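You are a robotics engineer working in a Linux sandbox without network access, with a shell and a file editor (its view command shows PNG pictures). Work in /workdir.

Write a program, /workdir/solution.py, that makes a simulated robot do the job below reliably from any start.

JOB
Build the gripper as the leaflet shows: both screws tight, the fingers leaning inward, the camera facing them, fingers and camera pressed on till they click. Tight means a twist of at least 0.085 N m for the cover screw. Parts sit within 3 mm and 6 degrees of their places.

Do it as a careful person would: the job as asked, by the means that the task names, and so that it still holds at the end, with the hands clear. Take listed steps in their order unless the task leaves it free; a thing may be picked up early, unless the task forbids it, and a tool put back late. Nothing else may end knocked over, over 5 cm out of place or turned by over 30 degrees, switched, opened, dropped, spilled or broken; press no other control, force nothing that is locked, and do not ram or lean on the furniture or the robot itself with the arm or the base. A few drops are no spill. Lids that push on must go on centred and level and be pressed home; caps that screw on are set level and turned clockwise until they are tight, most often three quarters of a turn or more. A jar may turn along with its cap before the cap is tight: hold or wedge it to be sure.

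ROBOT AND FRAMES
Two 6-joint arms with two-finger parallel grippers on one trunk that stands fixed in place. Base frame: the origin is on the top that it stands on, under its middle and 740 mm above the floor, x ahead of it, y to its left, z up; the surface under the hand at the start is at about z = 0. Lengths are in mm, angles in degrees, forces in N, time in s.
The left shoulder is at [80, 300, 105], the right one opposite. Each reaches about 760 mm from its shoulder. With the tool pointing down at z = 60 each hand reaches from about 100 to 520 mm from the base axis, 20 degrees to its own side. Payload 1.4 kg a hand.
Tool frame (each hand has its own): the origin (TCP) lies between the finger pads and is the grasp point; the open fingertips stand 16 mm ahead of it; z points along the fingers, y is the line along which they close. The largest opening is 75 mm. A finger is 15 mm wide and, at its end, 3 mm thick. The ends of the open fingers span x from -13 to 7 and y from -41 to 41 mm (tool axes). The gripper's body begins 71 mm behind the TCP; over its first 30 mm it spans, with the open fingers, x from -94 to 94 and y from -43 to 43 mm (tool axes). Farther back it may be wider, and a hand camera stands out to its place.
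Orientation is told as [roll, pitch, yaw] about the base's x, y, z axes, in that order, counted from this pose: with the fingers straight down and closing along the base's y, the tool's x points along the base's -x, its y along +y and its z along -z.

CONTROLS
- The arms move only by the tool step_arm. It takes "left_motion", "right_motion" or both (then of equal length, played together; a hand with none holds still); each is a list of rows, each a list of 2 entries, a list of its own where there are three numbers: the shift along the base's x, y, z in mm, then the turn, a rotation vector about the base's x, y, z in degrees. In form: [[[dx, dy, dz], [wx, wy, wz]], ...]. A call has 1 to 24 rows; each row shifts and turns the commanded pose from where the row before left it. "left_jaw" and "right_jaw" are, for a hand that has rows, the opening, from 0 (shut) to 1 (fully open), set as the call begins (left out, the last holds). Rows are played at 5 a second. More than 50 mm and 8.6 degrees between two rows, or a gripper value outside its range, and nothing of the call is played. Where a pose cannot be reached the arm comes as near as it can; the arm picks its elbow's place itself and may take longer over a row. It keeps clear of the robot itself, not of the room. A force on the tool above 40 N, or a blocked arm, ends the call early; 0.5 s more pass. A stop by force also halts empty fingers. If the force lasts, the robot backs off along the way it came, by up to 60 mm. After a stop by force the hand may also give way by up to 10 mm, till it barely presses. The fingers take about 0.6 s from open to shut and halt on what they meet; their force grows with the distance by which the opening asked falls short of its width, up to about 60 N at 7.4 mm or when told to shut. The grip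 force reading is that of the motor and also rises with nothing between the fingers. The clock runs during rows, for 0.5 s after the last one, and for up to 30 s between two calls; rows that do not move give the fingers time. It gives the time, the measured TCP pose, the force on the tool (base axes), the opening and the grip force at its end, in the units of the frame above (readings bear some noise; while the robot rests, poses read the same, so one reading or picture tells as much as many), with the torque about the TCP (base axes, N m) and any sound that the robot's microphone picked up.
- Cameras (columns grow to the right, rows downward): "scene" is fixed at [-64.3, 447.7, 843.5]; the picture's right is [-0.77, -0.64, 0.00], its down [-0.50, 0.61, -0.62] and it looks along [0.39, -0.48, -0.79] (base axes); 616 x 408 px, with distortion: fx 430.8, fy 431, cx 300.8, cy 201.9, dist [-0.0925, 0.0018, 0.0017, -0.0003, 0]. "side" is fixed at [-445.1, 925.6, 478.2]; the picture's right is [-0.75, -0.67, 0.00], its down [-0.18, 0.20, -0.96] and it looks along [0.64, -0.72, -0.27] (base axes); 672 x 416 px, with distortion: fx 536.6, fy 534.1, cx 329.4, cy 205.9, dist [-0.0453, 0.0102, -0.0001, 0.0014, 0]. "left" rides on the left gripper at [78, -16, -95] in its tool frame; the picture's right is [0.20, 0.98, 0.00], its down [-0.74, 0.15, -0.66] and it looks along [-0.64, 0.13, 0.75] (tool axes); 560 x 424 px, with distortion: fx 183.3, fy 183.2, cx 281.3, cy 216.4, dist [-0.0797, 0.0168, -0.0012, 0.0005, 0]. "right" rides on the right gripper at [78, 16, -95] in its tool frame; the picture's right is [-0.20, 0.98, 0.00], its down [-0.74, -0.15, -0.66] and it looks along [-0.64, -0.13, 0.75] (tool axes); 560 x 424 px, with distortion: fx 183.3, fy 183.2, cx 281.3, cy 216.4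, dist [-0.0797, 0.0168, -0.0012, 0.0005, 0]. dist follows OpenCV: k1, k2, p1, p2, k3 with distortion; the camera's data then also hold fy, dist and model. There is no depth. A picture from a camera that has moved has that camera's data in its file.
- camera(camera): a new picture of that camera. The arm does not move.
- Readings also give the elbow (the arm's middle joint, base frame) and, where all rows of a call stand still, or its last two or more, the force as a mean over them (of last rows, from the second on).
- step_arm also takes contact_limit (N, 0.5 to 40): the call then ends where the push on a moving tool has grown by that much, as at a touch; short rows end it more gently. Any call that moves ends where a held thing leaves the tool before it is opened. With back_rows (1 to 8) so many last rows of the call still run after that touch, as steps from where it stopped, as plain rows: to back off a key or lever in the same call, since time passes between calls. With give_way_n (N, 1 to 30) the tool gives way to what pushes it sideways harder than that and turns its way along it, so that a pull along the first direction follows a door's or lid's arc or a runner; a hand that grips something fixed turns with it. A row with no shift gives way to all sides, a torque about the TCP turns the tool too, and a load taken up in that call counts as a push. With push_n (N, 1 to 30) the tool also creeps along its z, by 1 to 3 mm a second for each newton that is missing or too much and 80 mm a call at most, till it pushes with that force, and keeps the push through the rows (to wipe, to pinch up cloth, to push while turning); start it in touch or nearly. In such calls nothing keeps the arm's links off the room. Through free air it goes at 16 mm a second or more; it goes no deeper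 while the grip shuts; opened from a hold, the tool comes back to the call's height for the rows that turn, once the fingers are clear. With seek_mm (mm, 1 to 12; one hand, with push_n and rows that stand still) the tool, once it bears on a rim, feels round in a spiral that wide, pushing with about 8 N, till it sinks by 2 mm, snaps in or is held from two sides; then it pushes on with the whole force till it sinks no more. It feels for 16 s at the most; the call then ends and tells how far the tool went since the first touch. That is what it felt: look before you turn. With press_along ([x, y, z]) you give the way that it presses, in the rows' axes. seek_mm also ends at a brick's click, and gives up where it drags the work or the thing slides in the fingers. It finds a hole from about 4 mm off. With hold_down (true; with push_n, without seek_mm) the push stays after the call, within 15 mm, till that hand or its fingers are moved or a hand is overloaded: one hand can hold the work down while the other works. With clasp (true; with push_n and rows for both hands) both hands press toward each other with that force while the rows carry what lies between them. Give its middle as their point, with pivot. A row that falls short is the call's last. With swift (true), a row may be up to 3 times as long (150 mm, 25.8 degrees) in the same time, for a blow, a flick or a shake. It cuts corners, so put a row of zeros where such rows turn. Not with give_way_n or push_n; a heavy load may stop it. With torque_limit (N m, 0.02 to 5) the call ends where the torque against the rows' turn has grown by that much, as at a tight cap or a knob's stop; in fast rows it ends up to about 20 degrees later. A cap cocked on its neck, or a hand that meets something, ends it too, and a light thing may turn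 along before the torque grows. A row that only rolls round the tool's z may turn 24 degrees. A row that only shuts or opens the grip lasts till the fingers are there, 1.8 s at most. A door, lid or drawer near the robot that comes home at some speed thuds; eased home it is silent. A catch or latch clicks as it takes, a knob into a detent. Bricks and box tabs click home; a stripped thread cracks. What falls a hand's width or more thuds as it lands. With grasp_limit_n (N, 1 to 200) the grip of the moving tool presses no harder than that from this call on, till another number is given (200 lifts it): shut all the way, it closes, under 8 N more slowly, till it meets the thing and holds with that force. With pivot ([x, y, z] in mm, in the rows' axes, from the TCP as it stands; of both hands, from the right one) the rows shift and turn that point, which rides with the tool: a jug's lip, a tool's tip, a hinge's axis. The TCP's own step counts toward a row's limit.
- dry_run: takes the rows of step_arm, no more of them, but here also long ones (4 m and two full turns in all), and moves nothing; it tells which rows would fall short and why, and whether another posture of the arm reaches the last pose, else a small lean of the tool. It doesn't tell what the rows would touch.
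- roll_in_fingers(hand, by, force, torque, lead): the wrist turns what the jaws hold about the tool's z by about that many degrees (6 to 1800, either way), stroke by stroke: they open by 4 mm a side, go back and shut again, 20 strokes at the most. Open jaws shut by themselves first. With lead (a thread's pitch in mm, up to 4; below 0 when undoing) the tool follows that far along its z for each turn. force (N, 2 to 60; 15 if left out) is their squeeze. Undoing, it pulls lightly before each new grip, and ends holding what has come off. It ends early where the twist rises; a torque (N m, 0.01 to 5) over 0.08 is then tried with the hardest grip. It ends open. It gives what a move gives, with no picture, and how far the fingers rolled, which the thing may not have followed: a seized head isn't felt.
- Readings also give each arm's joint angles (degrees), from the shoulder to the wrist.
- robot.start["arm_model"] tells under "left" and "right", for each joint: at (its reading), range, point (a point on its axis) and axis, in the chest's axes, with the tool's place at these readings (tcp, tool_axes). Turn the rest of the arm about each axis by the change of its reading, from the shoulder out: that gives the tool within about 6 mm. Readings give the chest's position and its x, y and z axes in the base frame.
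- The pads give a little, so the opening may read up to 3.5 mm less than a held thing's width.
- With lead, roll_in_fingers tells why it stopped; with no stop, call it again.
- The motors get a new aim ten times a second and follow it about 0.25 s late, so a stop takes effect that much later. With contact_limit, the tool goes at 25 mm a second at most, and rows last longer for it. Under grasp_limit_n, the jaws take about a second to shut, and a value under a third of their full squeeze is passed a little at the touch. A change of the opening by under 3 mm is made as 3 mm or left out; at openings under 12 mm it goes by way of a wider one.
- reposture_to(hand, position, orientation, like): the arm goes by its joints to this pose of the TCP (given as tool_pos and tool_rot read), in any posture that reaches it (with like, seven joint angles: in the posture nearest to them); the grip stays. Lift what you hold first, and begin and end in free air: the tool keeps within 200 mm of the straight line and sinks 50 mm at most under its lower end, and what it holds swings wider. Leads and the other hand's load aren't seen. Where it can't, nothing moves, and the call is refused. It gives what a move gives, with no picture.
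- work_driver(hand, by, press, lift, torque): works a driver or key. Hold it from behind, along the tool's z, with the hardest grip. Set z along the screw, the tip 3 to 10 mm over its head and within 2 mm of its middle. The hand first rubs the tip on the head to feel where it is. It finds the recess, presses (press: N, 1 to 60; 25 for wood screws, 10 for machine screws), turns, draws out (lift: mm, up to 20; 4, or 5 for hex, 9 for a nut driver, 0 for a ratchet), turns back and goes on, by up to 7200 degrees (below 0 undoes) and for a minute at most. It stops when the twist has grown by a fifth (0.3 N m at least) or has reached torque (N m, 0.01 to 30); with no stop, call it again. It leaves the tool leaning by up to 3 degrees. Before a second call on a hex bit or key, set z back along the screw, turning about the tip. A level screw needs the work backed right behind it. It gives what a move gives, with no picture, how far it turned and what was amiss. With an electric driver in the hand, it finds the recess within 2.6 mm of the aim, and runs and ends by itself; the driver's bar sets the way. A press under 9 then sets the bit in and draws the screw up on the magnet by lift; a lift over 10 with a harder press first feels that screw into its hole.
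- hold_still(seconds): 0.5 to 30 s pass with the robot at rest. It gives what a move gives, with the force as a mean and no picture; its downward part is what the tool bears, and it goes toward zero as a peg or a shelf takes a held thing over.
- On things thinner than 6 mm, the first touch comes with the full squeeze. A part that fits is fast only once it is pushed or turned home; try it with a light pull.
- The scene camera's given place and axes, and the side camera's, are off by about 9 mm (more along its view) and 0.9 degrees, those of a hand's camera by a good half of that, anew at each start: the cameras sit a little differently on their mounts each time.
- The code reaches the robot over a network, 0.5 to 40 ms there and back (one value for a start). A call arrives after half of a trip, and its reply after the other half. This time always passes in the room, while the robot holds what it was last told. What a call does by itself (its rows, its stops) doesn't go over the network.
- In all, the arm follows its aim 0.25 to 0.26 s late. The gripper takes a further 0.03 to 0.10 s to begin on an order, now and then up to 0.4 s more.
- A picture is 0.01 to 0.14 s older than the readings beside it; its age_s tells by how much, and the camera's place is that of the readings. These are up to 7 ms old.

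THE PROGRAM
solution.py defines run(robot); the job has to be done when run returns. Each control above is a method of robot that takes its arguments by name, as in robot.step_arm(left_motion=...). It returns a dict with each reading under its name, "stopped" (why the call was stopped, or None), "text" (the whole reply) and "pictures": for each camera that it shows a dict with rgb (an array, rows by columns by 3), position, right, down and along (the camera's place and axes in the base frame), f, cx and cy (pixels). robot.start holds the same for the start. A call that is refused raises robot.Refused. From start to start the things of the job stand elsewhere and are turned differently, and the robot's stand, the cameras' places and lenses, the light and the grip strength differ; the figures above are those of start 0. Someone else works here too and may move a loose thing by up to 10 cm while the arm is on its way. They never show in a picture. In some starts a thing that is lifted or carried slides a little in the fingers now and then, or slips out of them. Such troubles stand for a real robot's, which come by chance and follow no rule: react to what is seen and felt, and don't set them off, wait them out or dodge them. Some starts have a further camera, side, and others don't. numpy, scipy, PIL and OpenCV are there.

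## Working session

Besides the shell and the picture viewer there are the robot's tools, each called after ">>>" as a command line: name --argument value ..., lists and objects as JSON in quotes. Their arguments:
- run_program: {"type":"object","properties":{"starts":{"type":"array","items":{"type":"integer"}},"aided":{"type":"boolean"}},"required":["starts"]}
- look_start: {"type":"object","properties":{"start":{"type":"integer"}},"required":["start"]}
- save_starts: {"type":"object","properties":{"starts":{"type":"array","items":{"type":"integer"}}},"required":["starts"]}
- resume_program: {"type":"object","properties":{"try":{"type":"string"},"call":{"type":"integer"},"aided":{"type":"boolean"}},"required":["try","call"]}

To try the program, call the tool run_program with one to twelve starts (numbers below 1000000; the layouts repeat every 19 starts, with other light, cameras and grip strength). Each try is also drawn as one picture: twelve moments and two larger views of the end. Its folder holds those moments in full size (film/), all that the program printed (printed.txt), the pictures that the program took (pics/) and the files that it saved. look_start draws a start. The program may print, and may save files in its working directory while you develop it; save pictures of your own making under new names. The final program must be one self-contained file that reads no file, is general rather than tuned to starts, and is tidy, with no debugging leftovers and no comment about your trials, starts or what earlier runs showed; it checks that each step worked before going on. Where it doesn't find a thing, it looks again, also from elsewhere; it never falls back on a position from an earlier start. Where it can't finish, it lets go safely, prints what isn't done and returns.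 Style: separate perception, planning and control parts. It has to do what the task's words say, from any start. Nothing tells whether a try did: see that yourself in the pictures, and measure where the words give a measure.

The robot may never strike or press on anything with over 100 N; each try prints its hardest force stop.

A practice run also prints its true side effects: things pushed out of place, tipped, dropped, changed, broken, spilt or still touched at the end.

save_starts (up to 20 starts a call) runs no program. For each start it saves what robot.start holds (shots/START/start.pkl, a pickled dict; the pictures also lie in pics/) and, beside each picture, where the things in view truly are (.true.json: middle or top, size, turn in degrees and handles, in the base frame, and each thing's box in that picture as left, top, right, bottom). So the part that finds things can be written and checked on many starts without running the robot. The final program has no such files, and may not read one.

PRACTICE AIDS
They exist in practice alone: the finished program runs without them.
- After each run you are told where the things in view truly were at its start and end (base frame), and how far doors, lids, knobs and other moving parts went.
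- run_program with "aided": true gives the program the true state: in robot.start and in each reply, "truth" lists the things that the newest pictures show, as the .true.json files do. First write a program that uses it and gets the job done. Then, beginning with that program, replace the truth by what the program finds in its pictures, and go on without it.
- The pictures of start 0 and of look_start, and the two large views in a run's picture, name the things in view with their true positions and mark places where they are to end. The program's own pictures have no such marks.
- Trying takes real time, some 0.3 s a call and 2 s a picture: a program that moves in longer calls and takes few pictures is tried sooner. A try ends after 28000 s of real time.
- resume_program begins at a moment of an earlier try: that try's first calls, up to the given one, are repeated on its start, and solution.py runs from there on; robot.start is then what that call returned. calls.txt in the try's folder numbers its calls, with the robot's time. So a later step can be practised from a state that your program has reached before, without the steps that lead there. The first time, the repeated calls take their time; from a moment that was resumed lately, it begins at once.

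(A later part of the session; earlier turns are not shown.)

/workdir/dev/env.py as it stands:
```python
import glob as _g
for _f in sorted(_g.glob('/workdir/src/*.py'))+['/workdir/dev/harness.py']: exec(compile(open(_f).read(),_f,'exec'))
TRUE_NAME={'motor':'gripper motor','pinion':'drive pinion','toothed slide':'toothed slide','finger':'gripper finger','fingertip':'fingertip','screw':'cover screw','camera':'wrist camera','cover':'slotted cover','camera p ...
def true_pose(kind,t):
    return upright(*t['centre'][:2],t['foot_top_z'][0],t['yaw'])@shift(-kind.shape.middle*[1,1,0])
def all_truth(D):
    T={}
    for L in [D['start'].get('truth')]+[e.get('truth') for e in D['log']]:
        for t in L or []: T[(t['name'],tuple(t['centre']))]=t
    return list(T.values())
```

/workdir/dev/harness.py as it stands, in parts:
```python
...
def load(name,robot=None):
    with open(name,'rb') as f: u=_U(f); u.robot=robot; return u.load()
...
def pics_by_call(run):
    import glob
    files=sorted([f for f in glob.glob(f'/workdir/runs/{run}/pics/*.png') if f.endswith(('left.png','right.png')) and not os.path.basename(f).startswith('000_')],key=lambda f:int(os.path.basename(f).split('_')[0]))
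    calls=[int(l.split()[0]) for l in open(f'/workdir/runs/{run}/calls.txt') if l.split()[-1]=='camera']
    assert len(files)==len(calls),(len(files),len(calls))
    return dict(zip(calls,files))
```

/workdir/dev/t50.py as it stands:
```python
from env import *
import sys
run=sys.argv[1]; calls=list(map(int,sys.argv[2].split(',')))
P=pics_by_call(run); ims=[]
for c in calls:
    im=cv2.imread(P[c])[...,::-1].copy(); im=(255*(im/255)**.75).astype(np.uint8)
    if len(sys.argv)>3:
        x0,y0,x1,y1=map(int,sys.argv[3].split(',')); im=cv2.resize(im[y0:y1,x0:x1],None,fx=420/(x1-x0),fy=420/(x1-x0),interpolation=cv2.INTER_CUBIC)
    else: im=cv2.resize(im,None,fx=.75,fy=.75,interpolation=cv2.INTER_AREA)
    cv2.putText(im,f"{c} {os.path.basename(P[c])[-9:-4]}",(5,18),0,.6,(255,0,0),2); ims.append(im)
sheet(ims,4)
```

View /tmp/a.png

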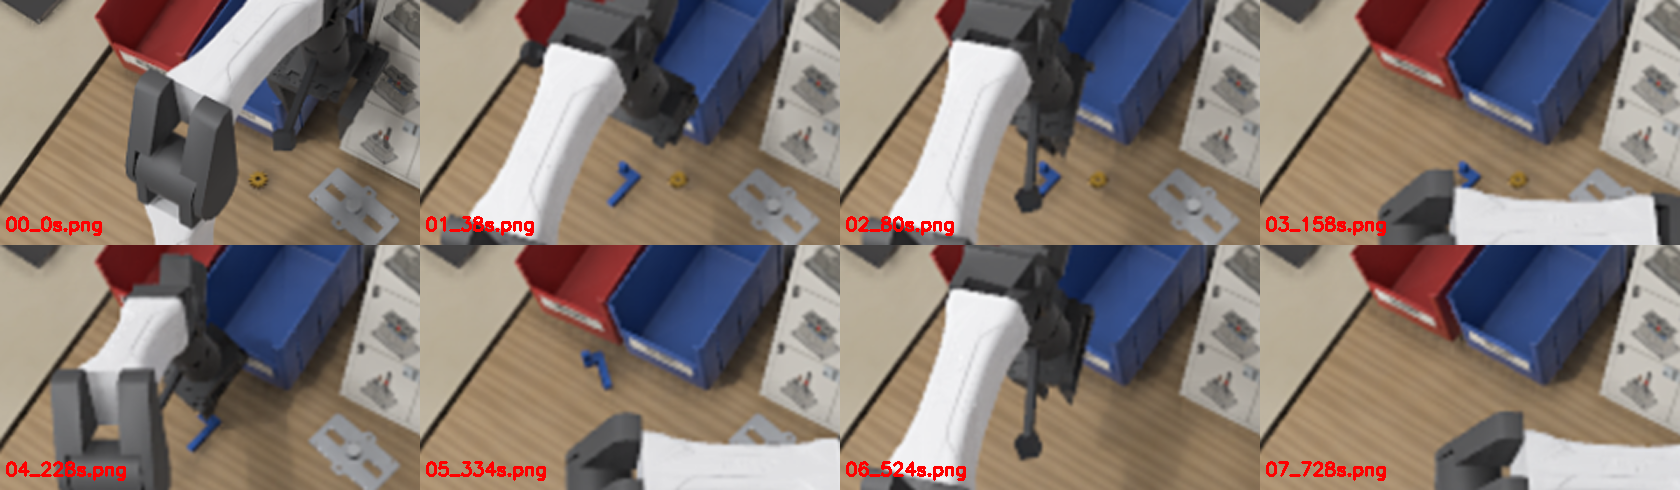

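```bash
cd /workdir/dev && python t50.py 052_start215 136,139,142,144,146,148,150,153,183,186,199,203,206,213,216,218; python - <<'E'
from env import *
import json
P=pics_by_call('052_start215')
for c in sorted(P):
    if 130<c<235:
        d=json.load(open(P[c][:-4]+'.json')); print(c, np.round(d['position']), np.round(d['along'],2))
E
```

```text
134 [216. 359. 143.] [ 0.77  0.59 -0.26]
136 [410. 429. 203.] [-0.71  0.22 -0.66]
139 [205. 515. 144.] [ 0.89 -0.39 -0.22]
142 [360. 269. 172.] [-0.13  0.97 -0.19]
144 [194. 490. 107.] [ 0.96  0.11 -0.25]
146 [281. 368. 108.] [ 0.37  0.89 -0.25]
148 [209. 568. 110.] [ 0.89 -0.39 -0.23]
150 [222. 418. 110.] [ 0.77  0.58 -0.27]
153 [223. 309. 137.] [-0.43 -0.65 -0.63]
155 [225. 308. 120.] [-0.42 -0.65 -0.63]
158 [224. 308. 108.] [-0.42 -0.65 -0.63]
162 [224. 310. 139.] [-0.42 -0.66 -0.63]
165 [146.  30. 188.] [ 0.74  0.15 -0.66]
172 [146.  29. 178.] [ 0.74  0.15 -0.66]
180 [145.  28. 194.] [ 0.74  0.14 -0.65]
183 [239. 463.  76.] [ 0.88  0.38 -0.27]
186 [240. 462.  58.] [ 0.89  0.38 -0.26]
199 [246. 465.  48.] [ 0.9   0.37 -0.22]
203 [242. 464.  70.] [ 0.89  0.38 -0.26]
206 [185. 153.  71.] [ 0.38  0.91 -0.14]
213 [189. 151.  80.] [ 0.38  0.91 -0.16]
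216 [172. 325.  82.] [ 0.58 -0.78 -0.23]
218 [195. 231. 128.] [ 0.65  0.13 -0.75]
221 [262. 319. 103.] [-0.37 -0.81 -0.45]
225 [183. 144.  92.] [ 0.37  0.91 -0.18]
229 [245. 356. 139.] [-0.08 -0.77 -0.64]
232 [244. 358. 122.] [-0.08 -0.77 -0.64]
```

View /tmp/a.png

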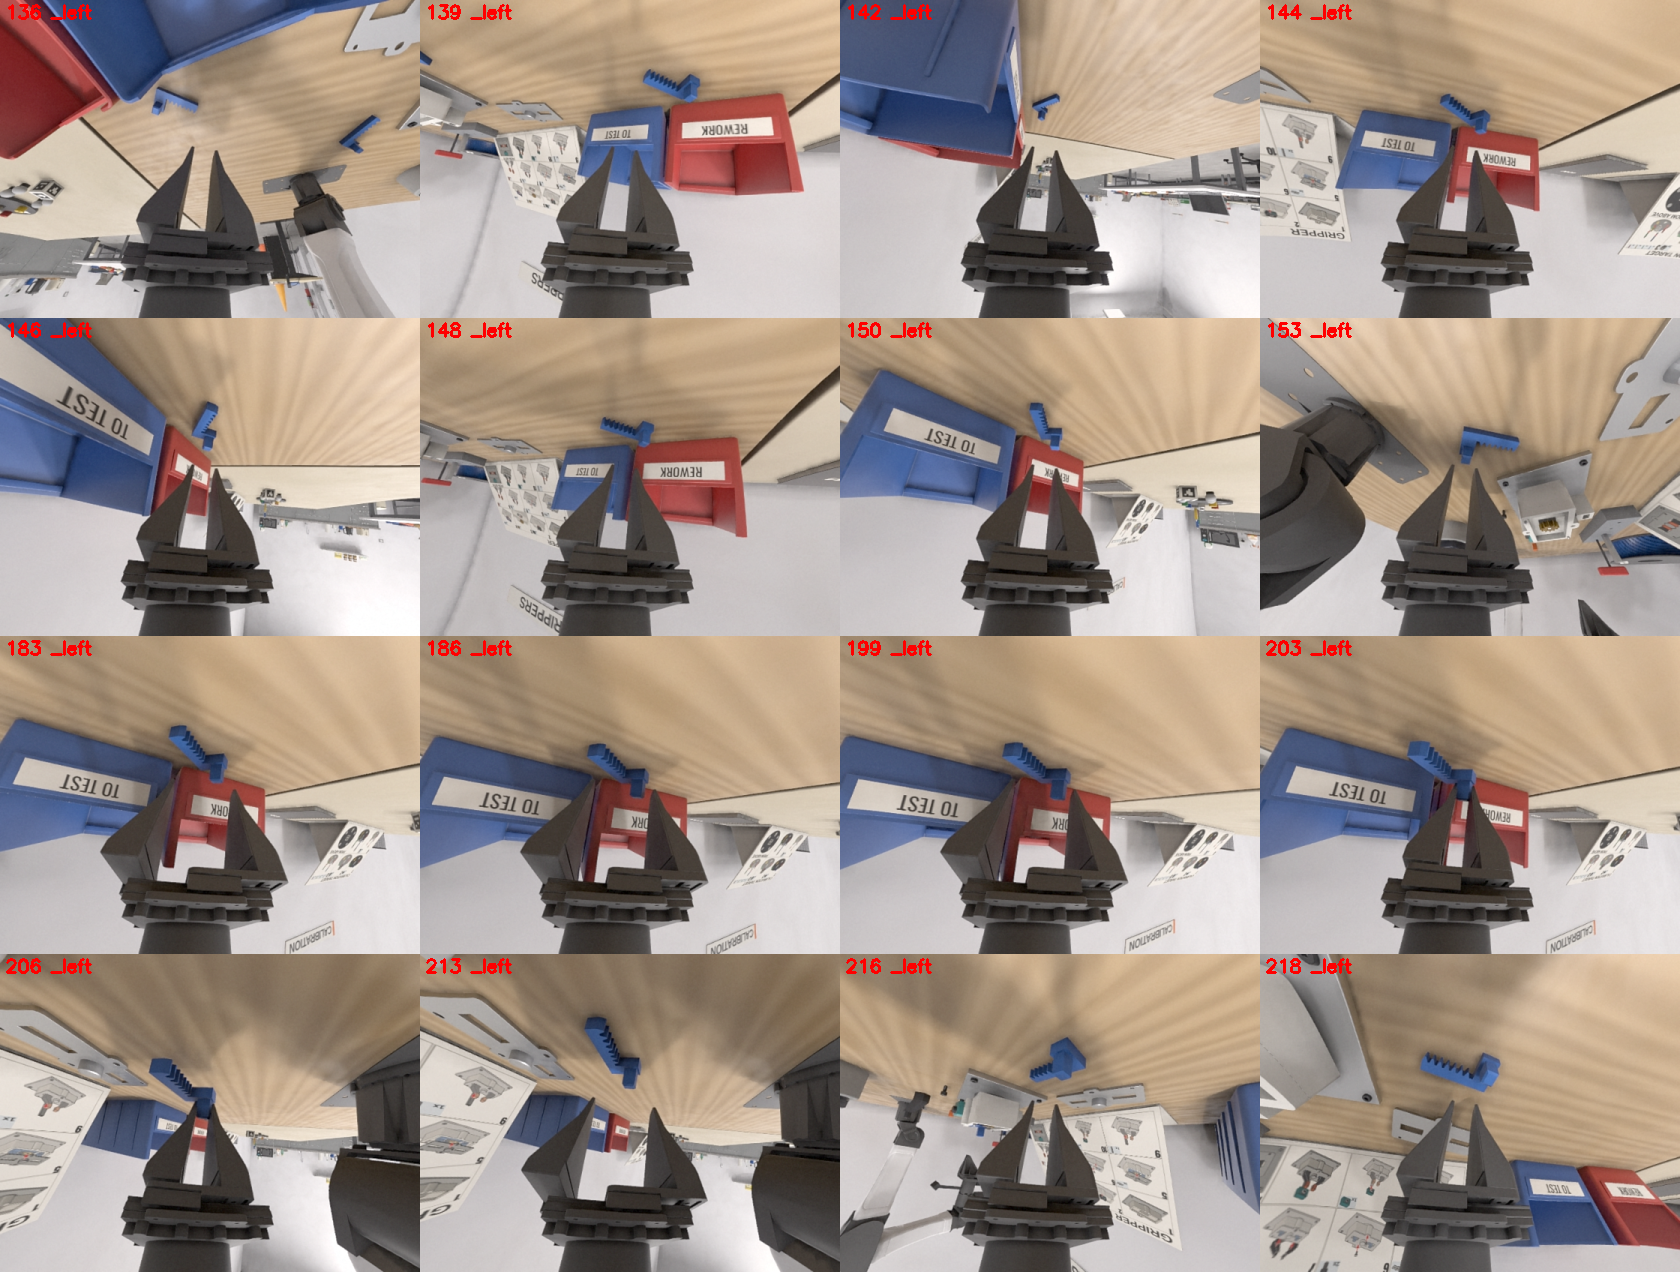

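```bash
cd /workdir && cat src/i_plan.py; cat dev/rp.py
```

```text
# ----------------------------------------------------------------------------
# Planning: holds, free room, paths, and the way of a part to its seat
# ----------------------------------------------------------------------------

SPARE = 9.0


@dataclass(eq=False)
class Grip:
    """A way to take a part where it has that width, between flat or else round sides.

    The base is a frame on the part, with y along the closing jaws. The pads cover a band from it up to bite,
    with their middle over it or lip beside it. Only a firm grip serves to fit the part.
    The jaws come down wider than the part by spare, and may stop narrower by slack.
    """
    base: np.ndarray
    width: float
    bite: float
    flat: bool = True
    lip: float = 0.0
    firm: bool = True
    spare: float = SPARE
    slack: float = 4.0

    @property
    def opening(self):
        return self.width + self.spare

    def fits(self, opening):
        """Whether jaws that have stopped at that opening can be holding the part."""
        return self.width - self.slack < opening < self.width + 2

    def pose(self, pitch):
        """The tool's pose in the part's axes."""
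        axes = tool_axes(0, pitch)
        pad = PAD @ axes.T
        lowest = pad[:, 2].min()
        middle = pad[pad[:, 2] < lowest + self.bite].mean(0) + self.lip * axes[:, 0]
        return self.base @ frame(axes, [*-middle[:2], -lowest])


def across(low, bite, y=None, x=None, at=(0, 0), **options):
    """The grips that close along a standing part's y or x, given its width that way."""
    return [Grip(upright(*at, low, yaw), width, bite, **options)
            for yaw, width in ((0, y), (180, y), (90, x), (-90, x)) if width]


def around(low, bite, width, step=30, lips=(0,)):
    return [Grip(upright(0, 0, low, yaw), width, bite, False, lip) for yaw in range(15, 375, step) for lip in lips]


def pinches(kind, up):
    """The grips for a part that lies in any way."""
    grips = []
    diameters = [unit(np.cross(EZ, up))] if abs(up[2]) < 0.99 else ring(unit(disc(2, sides=12)[:6]), 0)
    for point, axis, width, *spare in PINCHES[kind]:
        ways = diameters if axis is None else [axis]
        for way, sign, lip in itertools.product(ways, (1, -1), (0, 3, -3)):
            depth = min(np.dot(point, up) - (kind.shape.hull @ up).min() - 1.6 - abs(way @ up) * (width / 2 + 7), 6)
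            if abs(way @ up) < 0.5 and depth > -1:
                x, y = unit(np.cross(sign * way, up)), sign * way
                base = frame(np.c_[x, y, np.cross(x, y)], point) @ shift([0, 0, -depth])
                firm = kind in (SCREW, POST) and not way[2]
                grips.append(Grip(base, width, depth + 5, axis is not None, lip, firm, *spare))
    return grips


def grabs(kind, up):
    """Grips from all sides, however the part may turn in the jaws as they shut."""
    grips, lying = [], kind.lying(up)
    points, centre = apply(lying, kind.shape.point), apply(lying, kind.centre)
    depth = min(centre[2] - 1.6, 4)
    for yaw in range(0, 360, 15):
        base = upright(*centre[:2], centre[2] - depth, yaw)
        x, y, _ = apply(inv(base), points).T
        y = y[np.abs(x) < 14]
        if len(y) and np.ptp(y) < 62:
            base = inv(lying) @ base @ shift([0, (y.min() + y.max()) / 2, 0])
            grips.append(Grip(base, np.ptp(y), depth + 5, firm=False, slack=np.ptp(y) - 2.5))
    return grips


PAD = np.array([[x, 0, z] for z in np.linspace(15.5, -11, 54)
                for x in np.arange(JAW_FRONT, np.interp(-z, -JAW_PROFILE[:, 0], JAW_PROFILE[:, 1]), -0.5)])
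PITCHES = (-42, -35, -28, -20, -10, -4, 2, 10, 20, 30, 38, 45, 52)
GRIPS = {MOTOR: across(16, 11, 24.2, 40), PINION: around(1.6, 7.4, 27.4), RACK: across(13, 13, 12, 10),
         COVER: around(6, 9, 21.9), SCREW: around(12.8, 5, 9.9, 15, (0, 3, -3)),
         FINGER: across(4, 14, 22.1) + across(48.5, 11, 10, 6, at=(-19, 0), firm=False),
         TIP: across(7, 14, 18, 14) + across(14, 7, 18, 14, firm=False),
         POST: across(48, 18, 8, 14) + across(62, 18, 8, 14),
         CAMERA: across(12, 20, x=42) + across(14, 14, y=32, at=(0, -4))}
PINCHES = {MOTOR: [((0, 0, 16), EY, 24.2), ((0, 0, 16), EX, 40), ((0, 0, 36), EX, 6.1), ((0, 0, 36), EY, 6.1)],
           PINION: [((0, 0, 4.5), None, 27.4), ((0, 0, 4.5), EZ, 8.9)],
           RACK: [((0, 0, 20), EX, 10), ((0, 0, 20), EY, 12), ((0, -7.75, 5), EY, 31.5), ((-23, -19, 5), EX, 62),
                  ((-35, -19, 5), EZ, 9.9), ((-35, -17, 5), EY, 13.5)],
           COVER: [((0, 0, 10), None, 21.9), ((35, 0, 2), EY, 63), ((-35, 0, 2), EY, 63)],
           SCREW: [((0, 0, 15), None, 9.9), ((0, 0, 9), EZ, 18)],
           FINGER: [((0, 0, 10), EY, 22.1), ((0, 0, 10), EX, 20), ((-19, 0, 57), EY, 10, 18), ((-19, 0, 57), EX, 6, 18)],
           TIP: [((0, 0, 13), EX, 14), ((0, 0, 13), EY, 18), ((0, 0, 11.5), EZ, 23)],
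           POST: [((0, 0, z), axis, width) for z in (17, 42, 68) for axis, width in ((EX, 14), (EY, 8))],
           CAMERA: [((0, 0, 19), EX, 42), ((0, -4, 20), EY, 32), ((0, 0, 17), EZ, 34)]}


@dataclass(eq=False)
class Hold:
    """Which hand takes a part, and the tool's pose in the part's axes."""
    hand: str
    grip: Grip
    pose: np.ndarray
    liking: float

    def slip(self, pose):
        """How far a part has moved and turned (as mm) since it was taken, given its pose in the tool's axes."""
        moved = as_step(inv(self.grip.base) @ self.pose @ pose @ self.grip.base)
        return np.hypot(norm(moved[:3]), 0.45 * norm(moved[3:]))


def holds_of(grips):
    def liking(grip, pitch):
        return (1 - abs(pitch - 12) / 80) * (1 - abs(grip.lip) / 15) * (1 if grip.firm else 0.8)

    return [Hold(hand, grip, grip.pose(pitch), liking(grip, pitch))
            for grip, pitch, hand in itertools.product(grips, PITCHES, HANDS)]


def approach(kind, up):
    """From how far above its hold a part is first looked at."""
    return max(np.ptp(kind.shape.hull @ up) - GRIPS[kind][0].base[2, 3] * (up[2] > 0.99) + 15, 30)


def uprightness(kind, up):
    """One for a standing part, less for one that a single turn would stand up, still less for any other."""
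    if kind.apart(up, EZ) < 8:
        return 1.0
    one_turn = kind.apart(up, EZ) < 110 and any(abs(grip.base[2, 1]) < 0.5 for grip in pinches(kind, up))
    return 0.4 if one_turn else 0.16


class Room:
    """All that one arm must keep clear of just now."""

    def __init__(self, scene, clutter, hand, postures, ignore=()):
        belief, other = scene.belief, HANDS[hand == "left"]
        self.arm, self.clutter, self.lens = belief.arm(hand), clutter, belief.mounts[hand][:3, 3]
        standing = [thing for thing in belief.things if not thing.hand and thing not in ignore]
        boxes = [(thing.pose, *corners) for thing in standing for corners in thing.kind.boxes]
        boxes += [(np.eye(4), *box(3000, 3000, -200, 0)), (np.eye(4), *box(130, 90, 0, 700, (-25, 0))),
                  (belief.arm(other).pose(postures[other]), [-105, -65, -230], [110, 65, 25])]
        boxes += [(shift(belief.arm(side).foot), *box(98, width, 0, top))
                  for side in HANDS for width, top in ((236, 56), (150, 74))]
        self.boxes = Boxes(boxes)
        self.other = [belief.arm(other).foot, *belief.arm(other).links(postures[other])[1][0, 1:4]]
        self.load = [part_balls(thing.kind, thing.pose) for thing in belief.things if thing.hand == hand]

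    def gap(self, postures, opening, loaded=False):
        """For each posture, how far the arm keeps from everything."""
        tools, points, _ = self.arm.links(postures)
        hand = carried(tools, np.vstack([hand_balls(opening, self.lens)] + self.load * loaded))
        elbow, wrist = points[:, 2], points[:, 3]
        forearm = np.stack([elbow + (wrist - elbow) * t for t in (0.4, 0.6, 0.8, 1)] + [points[:, 4]], 1)
        balls = np.concatenate([hand, np.pad(forearm, ((0, 0), (0, 0), (0, 1)), constant_values=48)], 1)
        gap = self.boxes.gap(balls).min(1)
        if self.clutter:
            gap = np.minimum(gap, self.clutter.gap(balls).min(1) + 5)
        links = [(hand, self.arm.foot[None], points[:, 1], 54), (hand, points[:, 1], points[:, 2], 42)]
        links += [(balls, a[None], b[None], 62) for a, b in zip(self.other, self.other[1:])]
        return np.minimum.reduce([gap] + [gap_to_segment(*link).min(1) - radius for *link, radius in links])

    def ease(self, tools, opening, rise):
        """For each pose of the tool, how easily the hand comes down to it from rise above; below zero it cannot."""
        _, first, same = np.unique(tools.round(2).reshape(-1, 16) + 0.0, axis=0, return_index=True, return_inverse=True)
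        ease, tools = np.ones(len(first)), tools[first]
        for height in (rise, 0, 8, rise / 2):
            alive = np.flatnonzero(ease > 0)
            postures, spare = self.arm.solve(shift([0, 0, height]) @ tools[alive])
            good, gap = spare > 2.5, np.full(len(spare), -1.0)
            if good.any():
                gap[good] = self.gap(postures[good], opening)
            worth = np.where(gap > -0.6, np.minimum(0.25 + gap / 3, 1) * np.minimum(0.2 + spare / 12, 1), -1)
            ease[alive] = np.minimum(ease[alive], worth)
        return ease[same.ravel()]

    def free(self, a, b, opening, margin):
        """Whether the way between two postures is clear; near its ends it may be as tight as they are."""
        postures = np.linspace(a, b, int(np.abs(a - b).max() / 1.5) + 2)
        gap = self.gap(postures, opening, True)
        places = self.arm.links(postures)[0][:, :3, 3]
        needed = [gap[k] - 1 + 0.15 * norm(places - places[k], axis=1) for k in (0, -1)]
        return (gap > np.minimum(margin, np.minimum(*needed))).all()

    def lowest(self, posture):
        balls = carried(self.arm.links(posture)[0], np.vstack([JAW_BALLS] + self.load))
        return (balls[..., 2] - balls[..., 3]).min()

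    def raised(self, posture, by):
        """A posture that holds the hand higher, or as nearly so as the joints allow."""
        goal, room = self.arm.solve(shift([0, 0, by]) @ self.arm.pose(posture), posture)
        if room[0] > 2:
            return goal[0]
        return np.clip(posture - np.array([0, 0.12, 0.07, 0, 0, 0]) * by, self.arm.low + 2, self.arm.high - 2)

    def ways_out(self, end, opening, margin, floor, near):
        """By their heights over an end of a path, the postures through which it may lead; a tight end is left upward."""
        tops = {by: self.raised(end, by) for by in (25, 60, 100, 150)}
        tops = {by: top for by, top in tops.items()
                if self.gap(top, opening, True)[0] > margin and self.free(end, top, opening, margin)}
        if near or self.gap(end, opening, True)[0] > 22 or not (tops or floor):
            tops[0] = end
        return {by: top for by, top in tops.items() if self.lowest(top) > floor}

    def path(self, start, goal, opening):
        """Postures that lead from start to goal, or None."""
        heights = sorted(itertools.product((0, 25, 60, 100, 150), repeat=2), key=sum)
        near = np.abs(goal - start).max() < 12
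        for margin, floor in ((22, 0 if near else 70), (10, 0)):
            sides = [self.ways_out(end, opening, margin, floor, near) for end in (start, goal)]
            ways = [(sides[0][a], sides[1][b]) for a, b in heights if a in sides[0] and b in sides[1]]
            for first, last in ways:
                if self.free(first, last, opening, margin):
                    return [first, last, goal]
            for (first, last), lifted in itertools.product(ways[::-1][:3], (HIGH, HIGHER, FAR)):
                over = [np.r_[end[0], lifted, end[5]] for end in (first, last)]
                way = [first, *over, last]
                if self.gap(over, opening, True).min() > margin and all(
                        self.free(a, b, opening, margin) for a, b in zip(way, way[1:])):
                    return way + [goal]
        trees = [[[end, top] for top in side.values()] for end, side in zip((start, goal), sides)]
        return self.detour(trees, opening, margin)

    def detour(self, trees, opening, margin):
        """Grows two sets of ways by random steps until one of each can be joined."""
        chance = np.random.default_rng(0)
        for turn in range(600 if all(trees) else 0):
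            own, far = trees[turn % 2], trees[1 - turn % 2]
            target = far[0][0] + chance.normal(size=6) * [40, 40, 40, 40, 15, 60]
            target = np.clip(target, self.arm.low + 3, self.arm.high - 3)
            way = min(own, key=lambda way: norm(way[-1] - target))
            step = way[-1] + 20 * unit(target - way[-1])
            if self.gap(step, opening, True)[0] > margin and self.free(way[-1], step, opening, margin):
                own.append(way + [step])
                other = min(far, key=lambda way: norm(way[-1] - step))
                if self.free(step, other[-1], opening, margin):
                    return self.shortened((own[-1] + other[::-1])[::1 - 2 * (turn % 2)], opening, margin)
        return None

    def shortened(self, way, opening, margin):
        """The same way without the postures that it can do without."""
        kept = [1]
        while kept[-1] < len(way) - 2:
            kept.append(next(k for k in range(len(way) - 2, kept[-1], -1)
                             if k == kept[-1] + 1 or self.free(way[kept[-1]], way[k], opening, margin)))
        return [way[k] for k in kept] + way[-1:]


HIGHER, HIGH, FAR = [-7.7, 98.2, 81.5, 90], [7.9, 82.6, 79.5, 90], [16.9, 69.6, 75.5, 90]
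PARKED = np.array([-15, *HIGHER, 0])
SURVEY = np.array([[turn, *bends, twist] for bends, turn, twist in (
    (HIGH, 5, 0), (FAR, 20, -85), (FAR, 25, 100), (HIGH, 50, 50), (HIGH, 50, -40), (HIGHER, 35, 112),
    (HIGHER, 30, 0), (HIGHER, -10, -100), (HIGHER, -10, 60), (HIGHER, -30, 0))])
CLOSE_BY = np.array([[45, 0, 25], [35, 0, 48], [20, 0, 80], [10, 0, 125]])
VIEW_OPENING = 20
FROM_AFAR = np.array([[35, 0, 110], [35, 0, 150]])
SECOND_SURVEY = np.array([[turn, *FAR, twist] for turn, twist in itertools.product((25, 42, 60), (-60, 0, 60))])


@dataclass
class Move:
    """A thing is taken from its source in a hold, to the wanted place of that number or else to a spot."""
    merit: float
    thing: Thing = None
    source: np.ndarray = None
    hold: Hold = None
    place: int = None
    spot: np.ndarray = None

    @property
    def up(self):
        return self.source[2, :3]

    def or_better(self, merits, thing, holds, spots):
        """This move, or a better one from a table of merits by spots and holds."""
        where, how = np.unravel_index(merits.argmax(), merits.shape)
        return Move(merits.max(), thing, thing.pose, holds[how], spot=spots[where]) if merits.max() > self.merit else self


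class Planner:
    """Chooses holds and ways for carrying a part from where it stands to where it is wanted."""
    STROKE_STEP = 7.5

    def __init__(self, scene, postures):
        self.scene, self.postures, self.clutter = scene, postures, None
        self.attempts = []

    def room(self, hand):
        return Room(self.scene, self.clutter, hand, self.postures)

    def free_room(self, hand, ignore=()):
        """The room that the arm has once the other stands aside."""
        return Room(self.scene, self.clutter, hand, dict.fromkeys(HANDS, PARKED), ignore)

    def merits(self, thing, holds, poses, rise, wanted=True):
        """How well each of the wanted holds can take or leave the thing at each pose; below zero it cannot."""
        merits, groups, poses = np.full((len(poses), len(holds)), -1.0), {}, np.array(poses)
        part = Boxes([(np.eye(4), *corners) for corners in thing.kind.boxes])
        for k in np.flatnonzero(np.broadcast_to(wanted, len(holds))):
            groups.setdefault((holds[k].hand, holds[k].grip.width, holds[k].grip.opening), []).append(k)
        for (hand, width, opening), columns in groups.items():
            room, held = self.free_room(hand, [thing]), np.array([holds[k].pose for k in columns])
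            tools = poses[:, None] @ held
            fit = (tools[..., 2, 2] < -0.2) & (np.abs(tools[..., 2, 1]) < 0.55)
            fit &= part.gap(carried(held, hand_balls(width + SPARE, room.lens))).min(1) > 0
            for up in np.unique(poses[:, 2, :3].round(3) + 0.0, axis=0):
                lifted = np.vstack([shift(up * height) @ held for height in (0, 5, 12, 25)])
                clear = part.gap(carried(lifted, hand_balls(opening, room.lens))).min(1).reshape(4, -1).min(0) > 0.5
                fit[norm(poses[:, 2, :3] - up, axis=1) < 0.002] &= clear
            block = np.full(fit.shape, -1.0)
            block[fit] = room.ease(tools[fit], opening, rise)
            merits[:, columns] = block
        return merits

    def likings(self, holds):
        """How much each hold is liked: less if it resembles one that has been tried for this seat."""
        likings, axes = np.array([hold.liking for hold in holds]), np.array([hold.pose[:3, :3] for hold in holds])
        for tried in self.attempts:
            unlike = Rotation.from_matrix(tried.pose[:3, :3].T @ axes).magnitude()
            likings *= np.where([hold.hand == tried.hand for hold in holds], 0.5 + 0.5 * ramp(unlike, 0, 0.7), 1)
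        return likings

    def spots(self, thing):
        """Free places on the table to set a thing down, those that both hands reach well first."""
        places = np.array(list(itertools.product(range(150, 480, 40), range(-360, 361, 40), [30])), float)
        here = self.scene.belief.located(thing, self.postures)[0][:3, 3]
        balls = np.c_[places, np.full(len(places), thing.kind.shape.radius)]
        gap = np.minimum(self.scene.boxes(thing).gap(balls), self.clutter.gap(balls))
        cost = norm(places[:, :2] - [260, 0], axis=1) + 0.3 * norm(places - here, axis=1) - 3 * np.minimum(gap, 60)
        return [places[k, :2] for k in np.argsort(cost) if gap[k] > 15]

    @staticmethod
    def layings(kind, spot, up):
        """The poses, all round, in which a part lies that way on a spot of the table."""
        return [upright(*spot, 0, yaw) @ kind.lying(up) for yaw in range(0, 360, 30)]

    def resting_place(self, move):
        """A pose on the table in which a held thing can be left as it was taken."""
        kind = move.thing.kind
        for spot in self.spots(move.thing)[::2]:
            poses = self.layings(kind, spot, move.up)
            merits = self.merits(move.thing, [move.hold], poses, approach(kind, move.up))
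            if merits.max() > 0.15:
                return poses[merits.argmax()]
        return move.source

    def takings(self, thing, holds):
        return self.likings(holds) * self.merits(thing, holds, [thing.pose], approach(thing.kind, thing.up))[0]

    def best_hold(self, things, grips):
        """Of the things and the holds with these grips, the pair that is easiest to reach."""
        holds = holds_of(grips)
        merits = np.array([self.takings(thing, holds) for thing in things])
        which, how = np.unravel_index(merits.argmax(), merits.shape)
        return (things[which], holds[how]) if merits.max() > 0 else (None, None)

    def choose(self, things, places, rise):
        """The best way to bring one of the things toward one of the places: straight there, or to a spot for a new hold."""
        best, options = Move(0.0), []
        for thing in things:
            holds = holds_of(GRIPS[thing.kind] if thing.standing else pinches(thing.kind, thing.up))
            if holds:
                take = self.takings(thing, holds)
                leave = self.likings(holds) * self.merits(thing, holds, places, rise, [hold.grip.firm for hold in holds])
                merits = np.minimum(take, leave)
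                where, how = np.unravel_index(merits.argmax(), merits.shape)
                if merits.max() > best.merit:
                    best = Move(merits.max(), thing, thing.pose, holds[how], place=where)
                options.append((thing, holds, take, leave.max(0)))
        for thing, holds, take, leave in options:
            if not thing.standing:
                best, leave = self.turn_over(best, thing, holds, take, leave)
            best = self.regrasp(best, thing, holds, take, leave)
        for thing in things:
            if not best.thing and not (thing.kind is POST and thing.standing):
                best = self.shunt(best, thing)
        return best

    def regrasp(self, best, thing, holds, take, leave):
        """A better move, if there is one, that leaves a thing where a hold that leads on can take it."""
        up = EZ if thing.standing else thing.up
        for spot in self.spots(thing)[::2][:12]:
            if best.merit >= 0.33 * min(take.max(), leave.max()):
                break
            poses = self.layings(thing.kind, spot, up)
            there = self.merits(thing, holds, poses, approach(thing.kind, up), (take > 0) | (leave > 0))
            onward = (there * np.maximum(leave, 0)).max(1, keepdims=True)
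            best = best.or_better(0.4 * np.minimum(np.minimum(take, there), onward), thing, holds, poses)
        return best

    def turn_over(self, best, thing, holds, take, leave):
        """A better move, if any, that lets a fallen thing topple more nearly upright; and each hold's worth for that."""
        kind, now = thing.kind, uprightness(thing.kind, thing.up)
        closings = np.array([hold.pose[:3, 1] for hold in holds])
        axes = unit(np.unique(closings.round(2) + 0.0, axis=0))
        ups = np.array([*kind.rests, *(rot(axis * turn) @ thing.up for axis in axes for turn in range(10, 140, 10))])
        ends = kind.toppled(ups)
        sure = np.mean([angle_between(kind.toppled(unit(ups + 0.12 * way)), ends) < 25 for way in directions(8)], 0)
        gains = np.array([uprightness(kind, end) for end in ends])
        gains *= np.where(gains > now, 1, 0.05 * (kind.apart(ends, thing.up) > 25))
        worths = 0.4 * gains * (1 - angle_between(ups, ends) / 100) * sure ** 3
        spots, likings = self.spots(thing)[::3][:4], self.likings(holds)
        for k in np.argsort(-worths, kind="stable"):
            for spot in spots:
                if max(best.merit, 0.3 * leave.max()) >= 0.8 * worths[k] * take.max():
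                    break
                poses = self.layings(kind, spot, ups[k])
                level = np.abs(closings @ ups[k]) < np.abs(closings @ thing.up) + 0.15
                there = self.merits(thing, holds, poses, approach(kind, ups[k]), level)
                best = best.or_better(worths[k] * np.minimum(take, there), thing, holds, poses)
                leave = np.maximum(leave, worths[k] * likings * there.max(0))
                if there.max() < 0:
                    break
        return best, leave

    def shunt(self, best, thing):
        """A move, if there is any, that gets a thing out of a tight corner."""
        holds = holds_of(grabs(thing.kind, thing.up))
        take = self.takings(thing, holds) if holds else np.zeros(1)
        for spot in self.spots(thing)[::2]:
            if best.merit < 0.5 * take.max() and norm(spot - thing.middle[:2]) > 60:
                poses = self.layings(thing.kind, spot, thing.up)
                there = self.merits(thing, holds, poses, approach(thing.kind, thing.up), take > 0)
                best = best.or_better(np.minimum(take, there), thing, holds, poses)
        return best

    def hiding_places(self, near):
        """Patches of the table to look at for a missing thing, and from how many sides."""
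        housing = self.scene.housing.pose
        if near is not None:
            yield ring(disc(90, near[:2]), 10), 4
            yield from ((ring(disc(60, place), 10), 2) for place in disc(220, near[:2], 5))
        yield apply(housing, ring(oblong(110, 50), RIM + 10)), 2
        for x, y, length, width in ((0, 55, 130, 40), (0, -50, 130, 30), (78, 0, 25, 90), (-78, 0, 25, 90)):
            yield apply(housing, ring(oblong(length, width, 10, (x, y)), 15)), 2
        for holder in self.scene.all(HOLDER):
            for x, y, length, width in ((0, 38, 170, 10), (0, -38, 170, 10), (93, 0, 10, 60), (-93, 0, 10, 60)):
                yield apply(holder.pose, ring(oblong(length, width, 4, (x, y)), 15)), 2
        for x, y in itertools.product((470, 310, 150), range(-400, 401, 160)):
            yield ring(disc(120, (x, y)), 10), 2

    def viewpoints(self, points, targets, but=None):
        """Hands and poses that have the points at a target in the tool's axes: the best, then those from other sides."""
        middle, found = points.mean(0), []
        stands = itertools.product(range(0, 360, 30), (5, 22, 38), targets)
        tools = np.array([frame(tool_axes(yaw, pitch), middle) @ shift(-target) for yaw, pitch, target in stands])
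        for hand in HANDS:
            room = self.free_room(hand)
            postures, spare = room.arm.solve(tools)
            for tool in tools[(spare > 3) & (room.gap(postures, VIEW_OPENING) > 12)]:
                eye = apply(tool, room.lens)
                merit = self.scene.bared(eye, points, but).mean() / norm(eye - middle)
                found.append([merit, unit(eye - middle), hand, tool])
        while found:
            _, side, hand, tool = found.pop(int(np.argmax([view[0] for view in found])))
            yield hand, tool
            for view in found:
                view[0] *= 0.3 + 0.7 * ramp(norm(view[1] - side), 0, 0.8)

    def stroke(self, screw, place):
        """The hand that can turn a screw farthest in one go, and its poses on the way, clockwise."""
        headings, best = np.arange(360, 0, -self.STROKE_STEP), (None, [])
        for pitch, hand in itertools.product((0, 7, 14), HANDS):
            tools = np.array([place @ Grip(upright(0, 0, 14.4, heading), 9.9, 4).pose(pitch) for heading in headings])
            room = self.free_room(hand, [screw])
            postures, spare = room.arm.solve(tools)
            good = (spare > 4) & (room.gap(postures, 21) > -0.5)
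            high = room.arm.solve(shift([0, 0, 25]) @ tools)[1] > 2
            for first in np.flatnonzero(good & high):
                rows = list(itertools.takewhile(lambda k: good[k], np.roll(np.arange(len(good)), -first)[:24]))
                while rows and not high[rows[-1]]:
                    rows.pop()
                if len(rows) > len(best[1]) + pitch / 4:
                    best = hand, tools[rows]
        return best
from env import *
import pickle
class Fake:
    Refused=Exception
    def __init__(s,start): s.start=start
def surveyed(run,n):
    start=pickle.load(open(f'/workdir/shots/{n}/start.pkl','rb')); b=Builder(Fake(start)); F=pics_by_call(run); S=b.scene
    for hand in HANDS:
        S.pictures.append(b.rig.picture(hand,start)); S.see_own_hand(S.pictures[-1])
    ks=sorted(F); k=0
    for hand in HANDS:
        while hand in F[ks[k]] and k<24 and ks[k]<=48:
            S.pictures.append(pic_from(b,F[ks[k]],start,75 if 0 else 10)); b.belief.moved(hand,S.pictures[-1].postures[hand]); k+=1
        S.see_own_hand(S.pictures[-1]); print(hand,k,S.locate_housing(hand))
    S.search(HOLDER); S.find_post(S.pictures)
    return b,start,F
def assemble(b,upto):
    b.seats=leaflet(b.scene.housing)
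    for s in b.seats[:upto]:
        pose=b.scene.housing.pose@s.nominal@shift([0,0,-THREAD*(s.kind is SCREW)])
        s.thing=b.belief.add(s.kind,pose,spread(1,1,1,1,1,1)); s.thing.fitted=True
```

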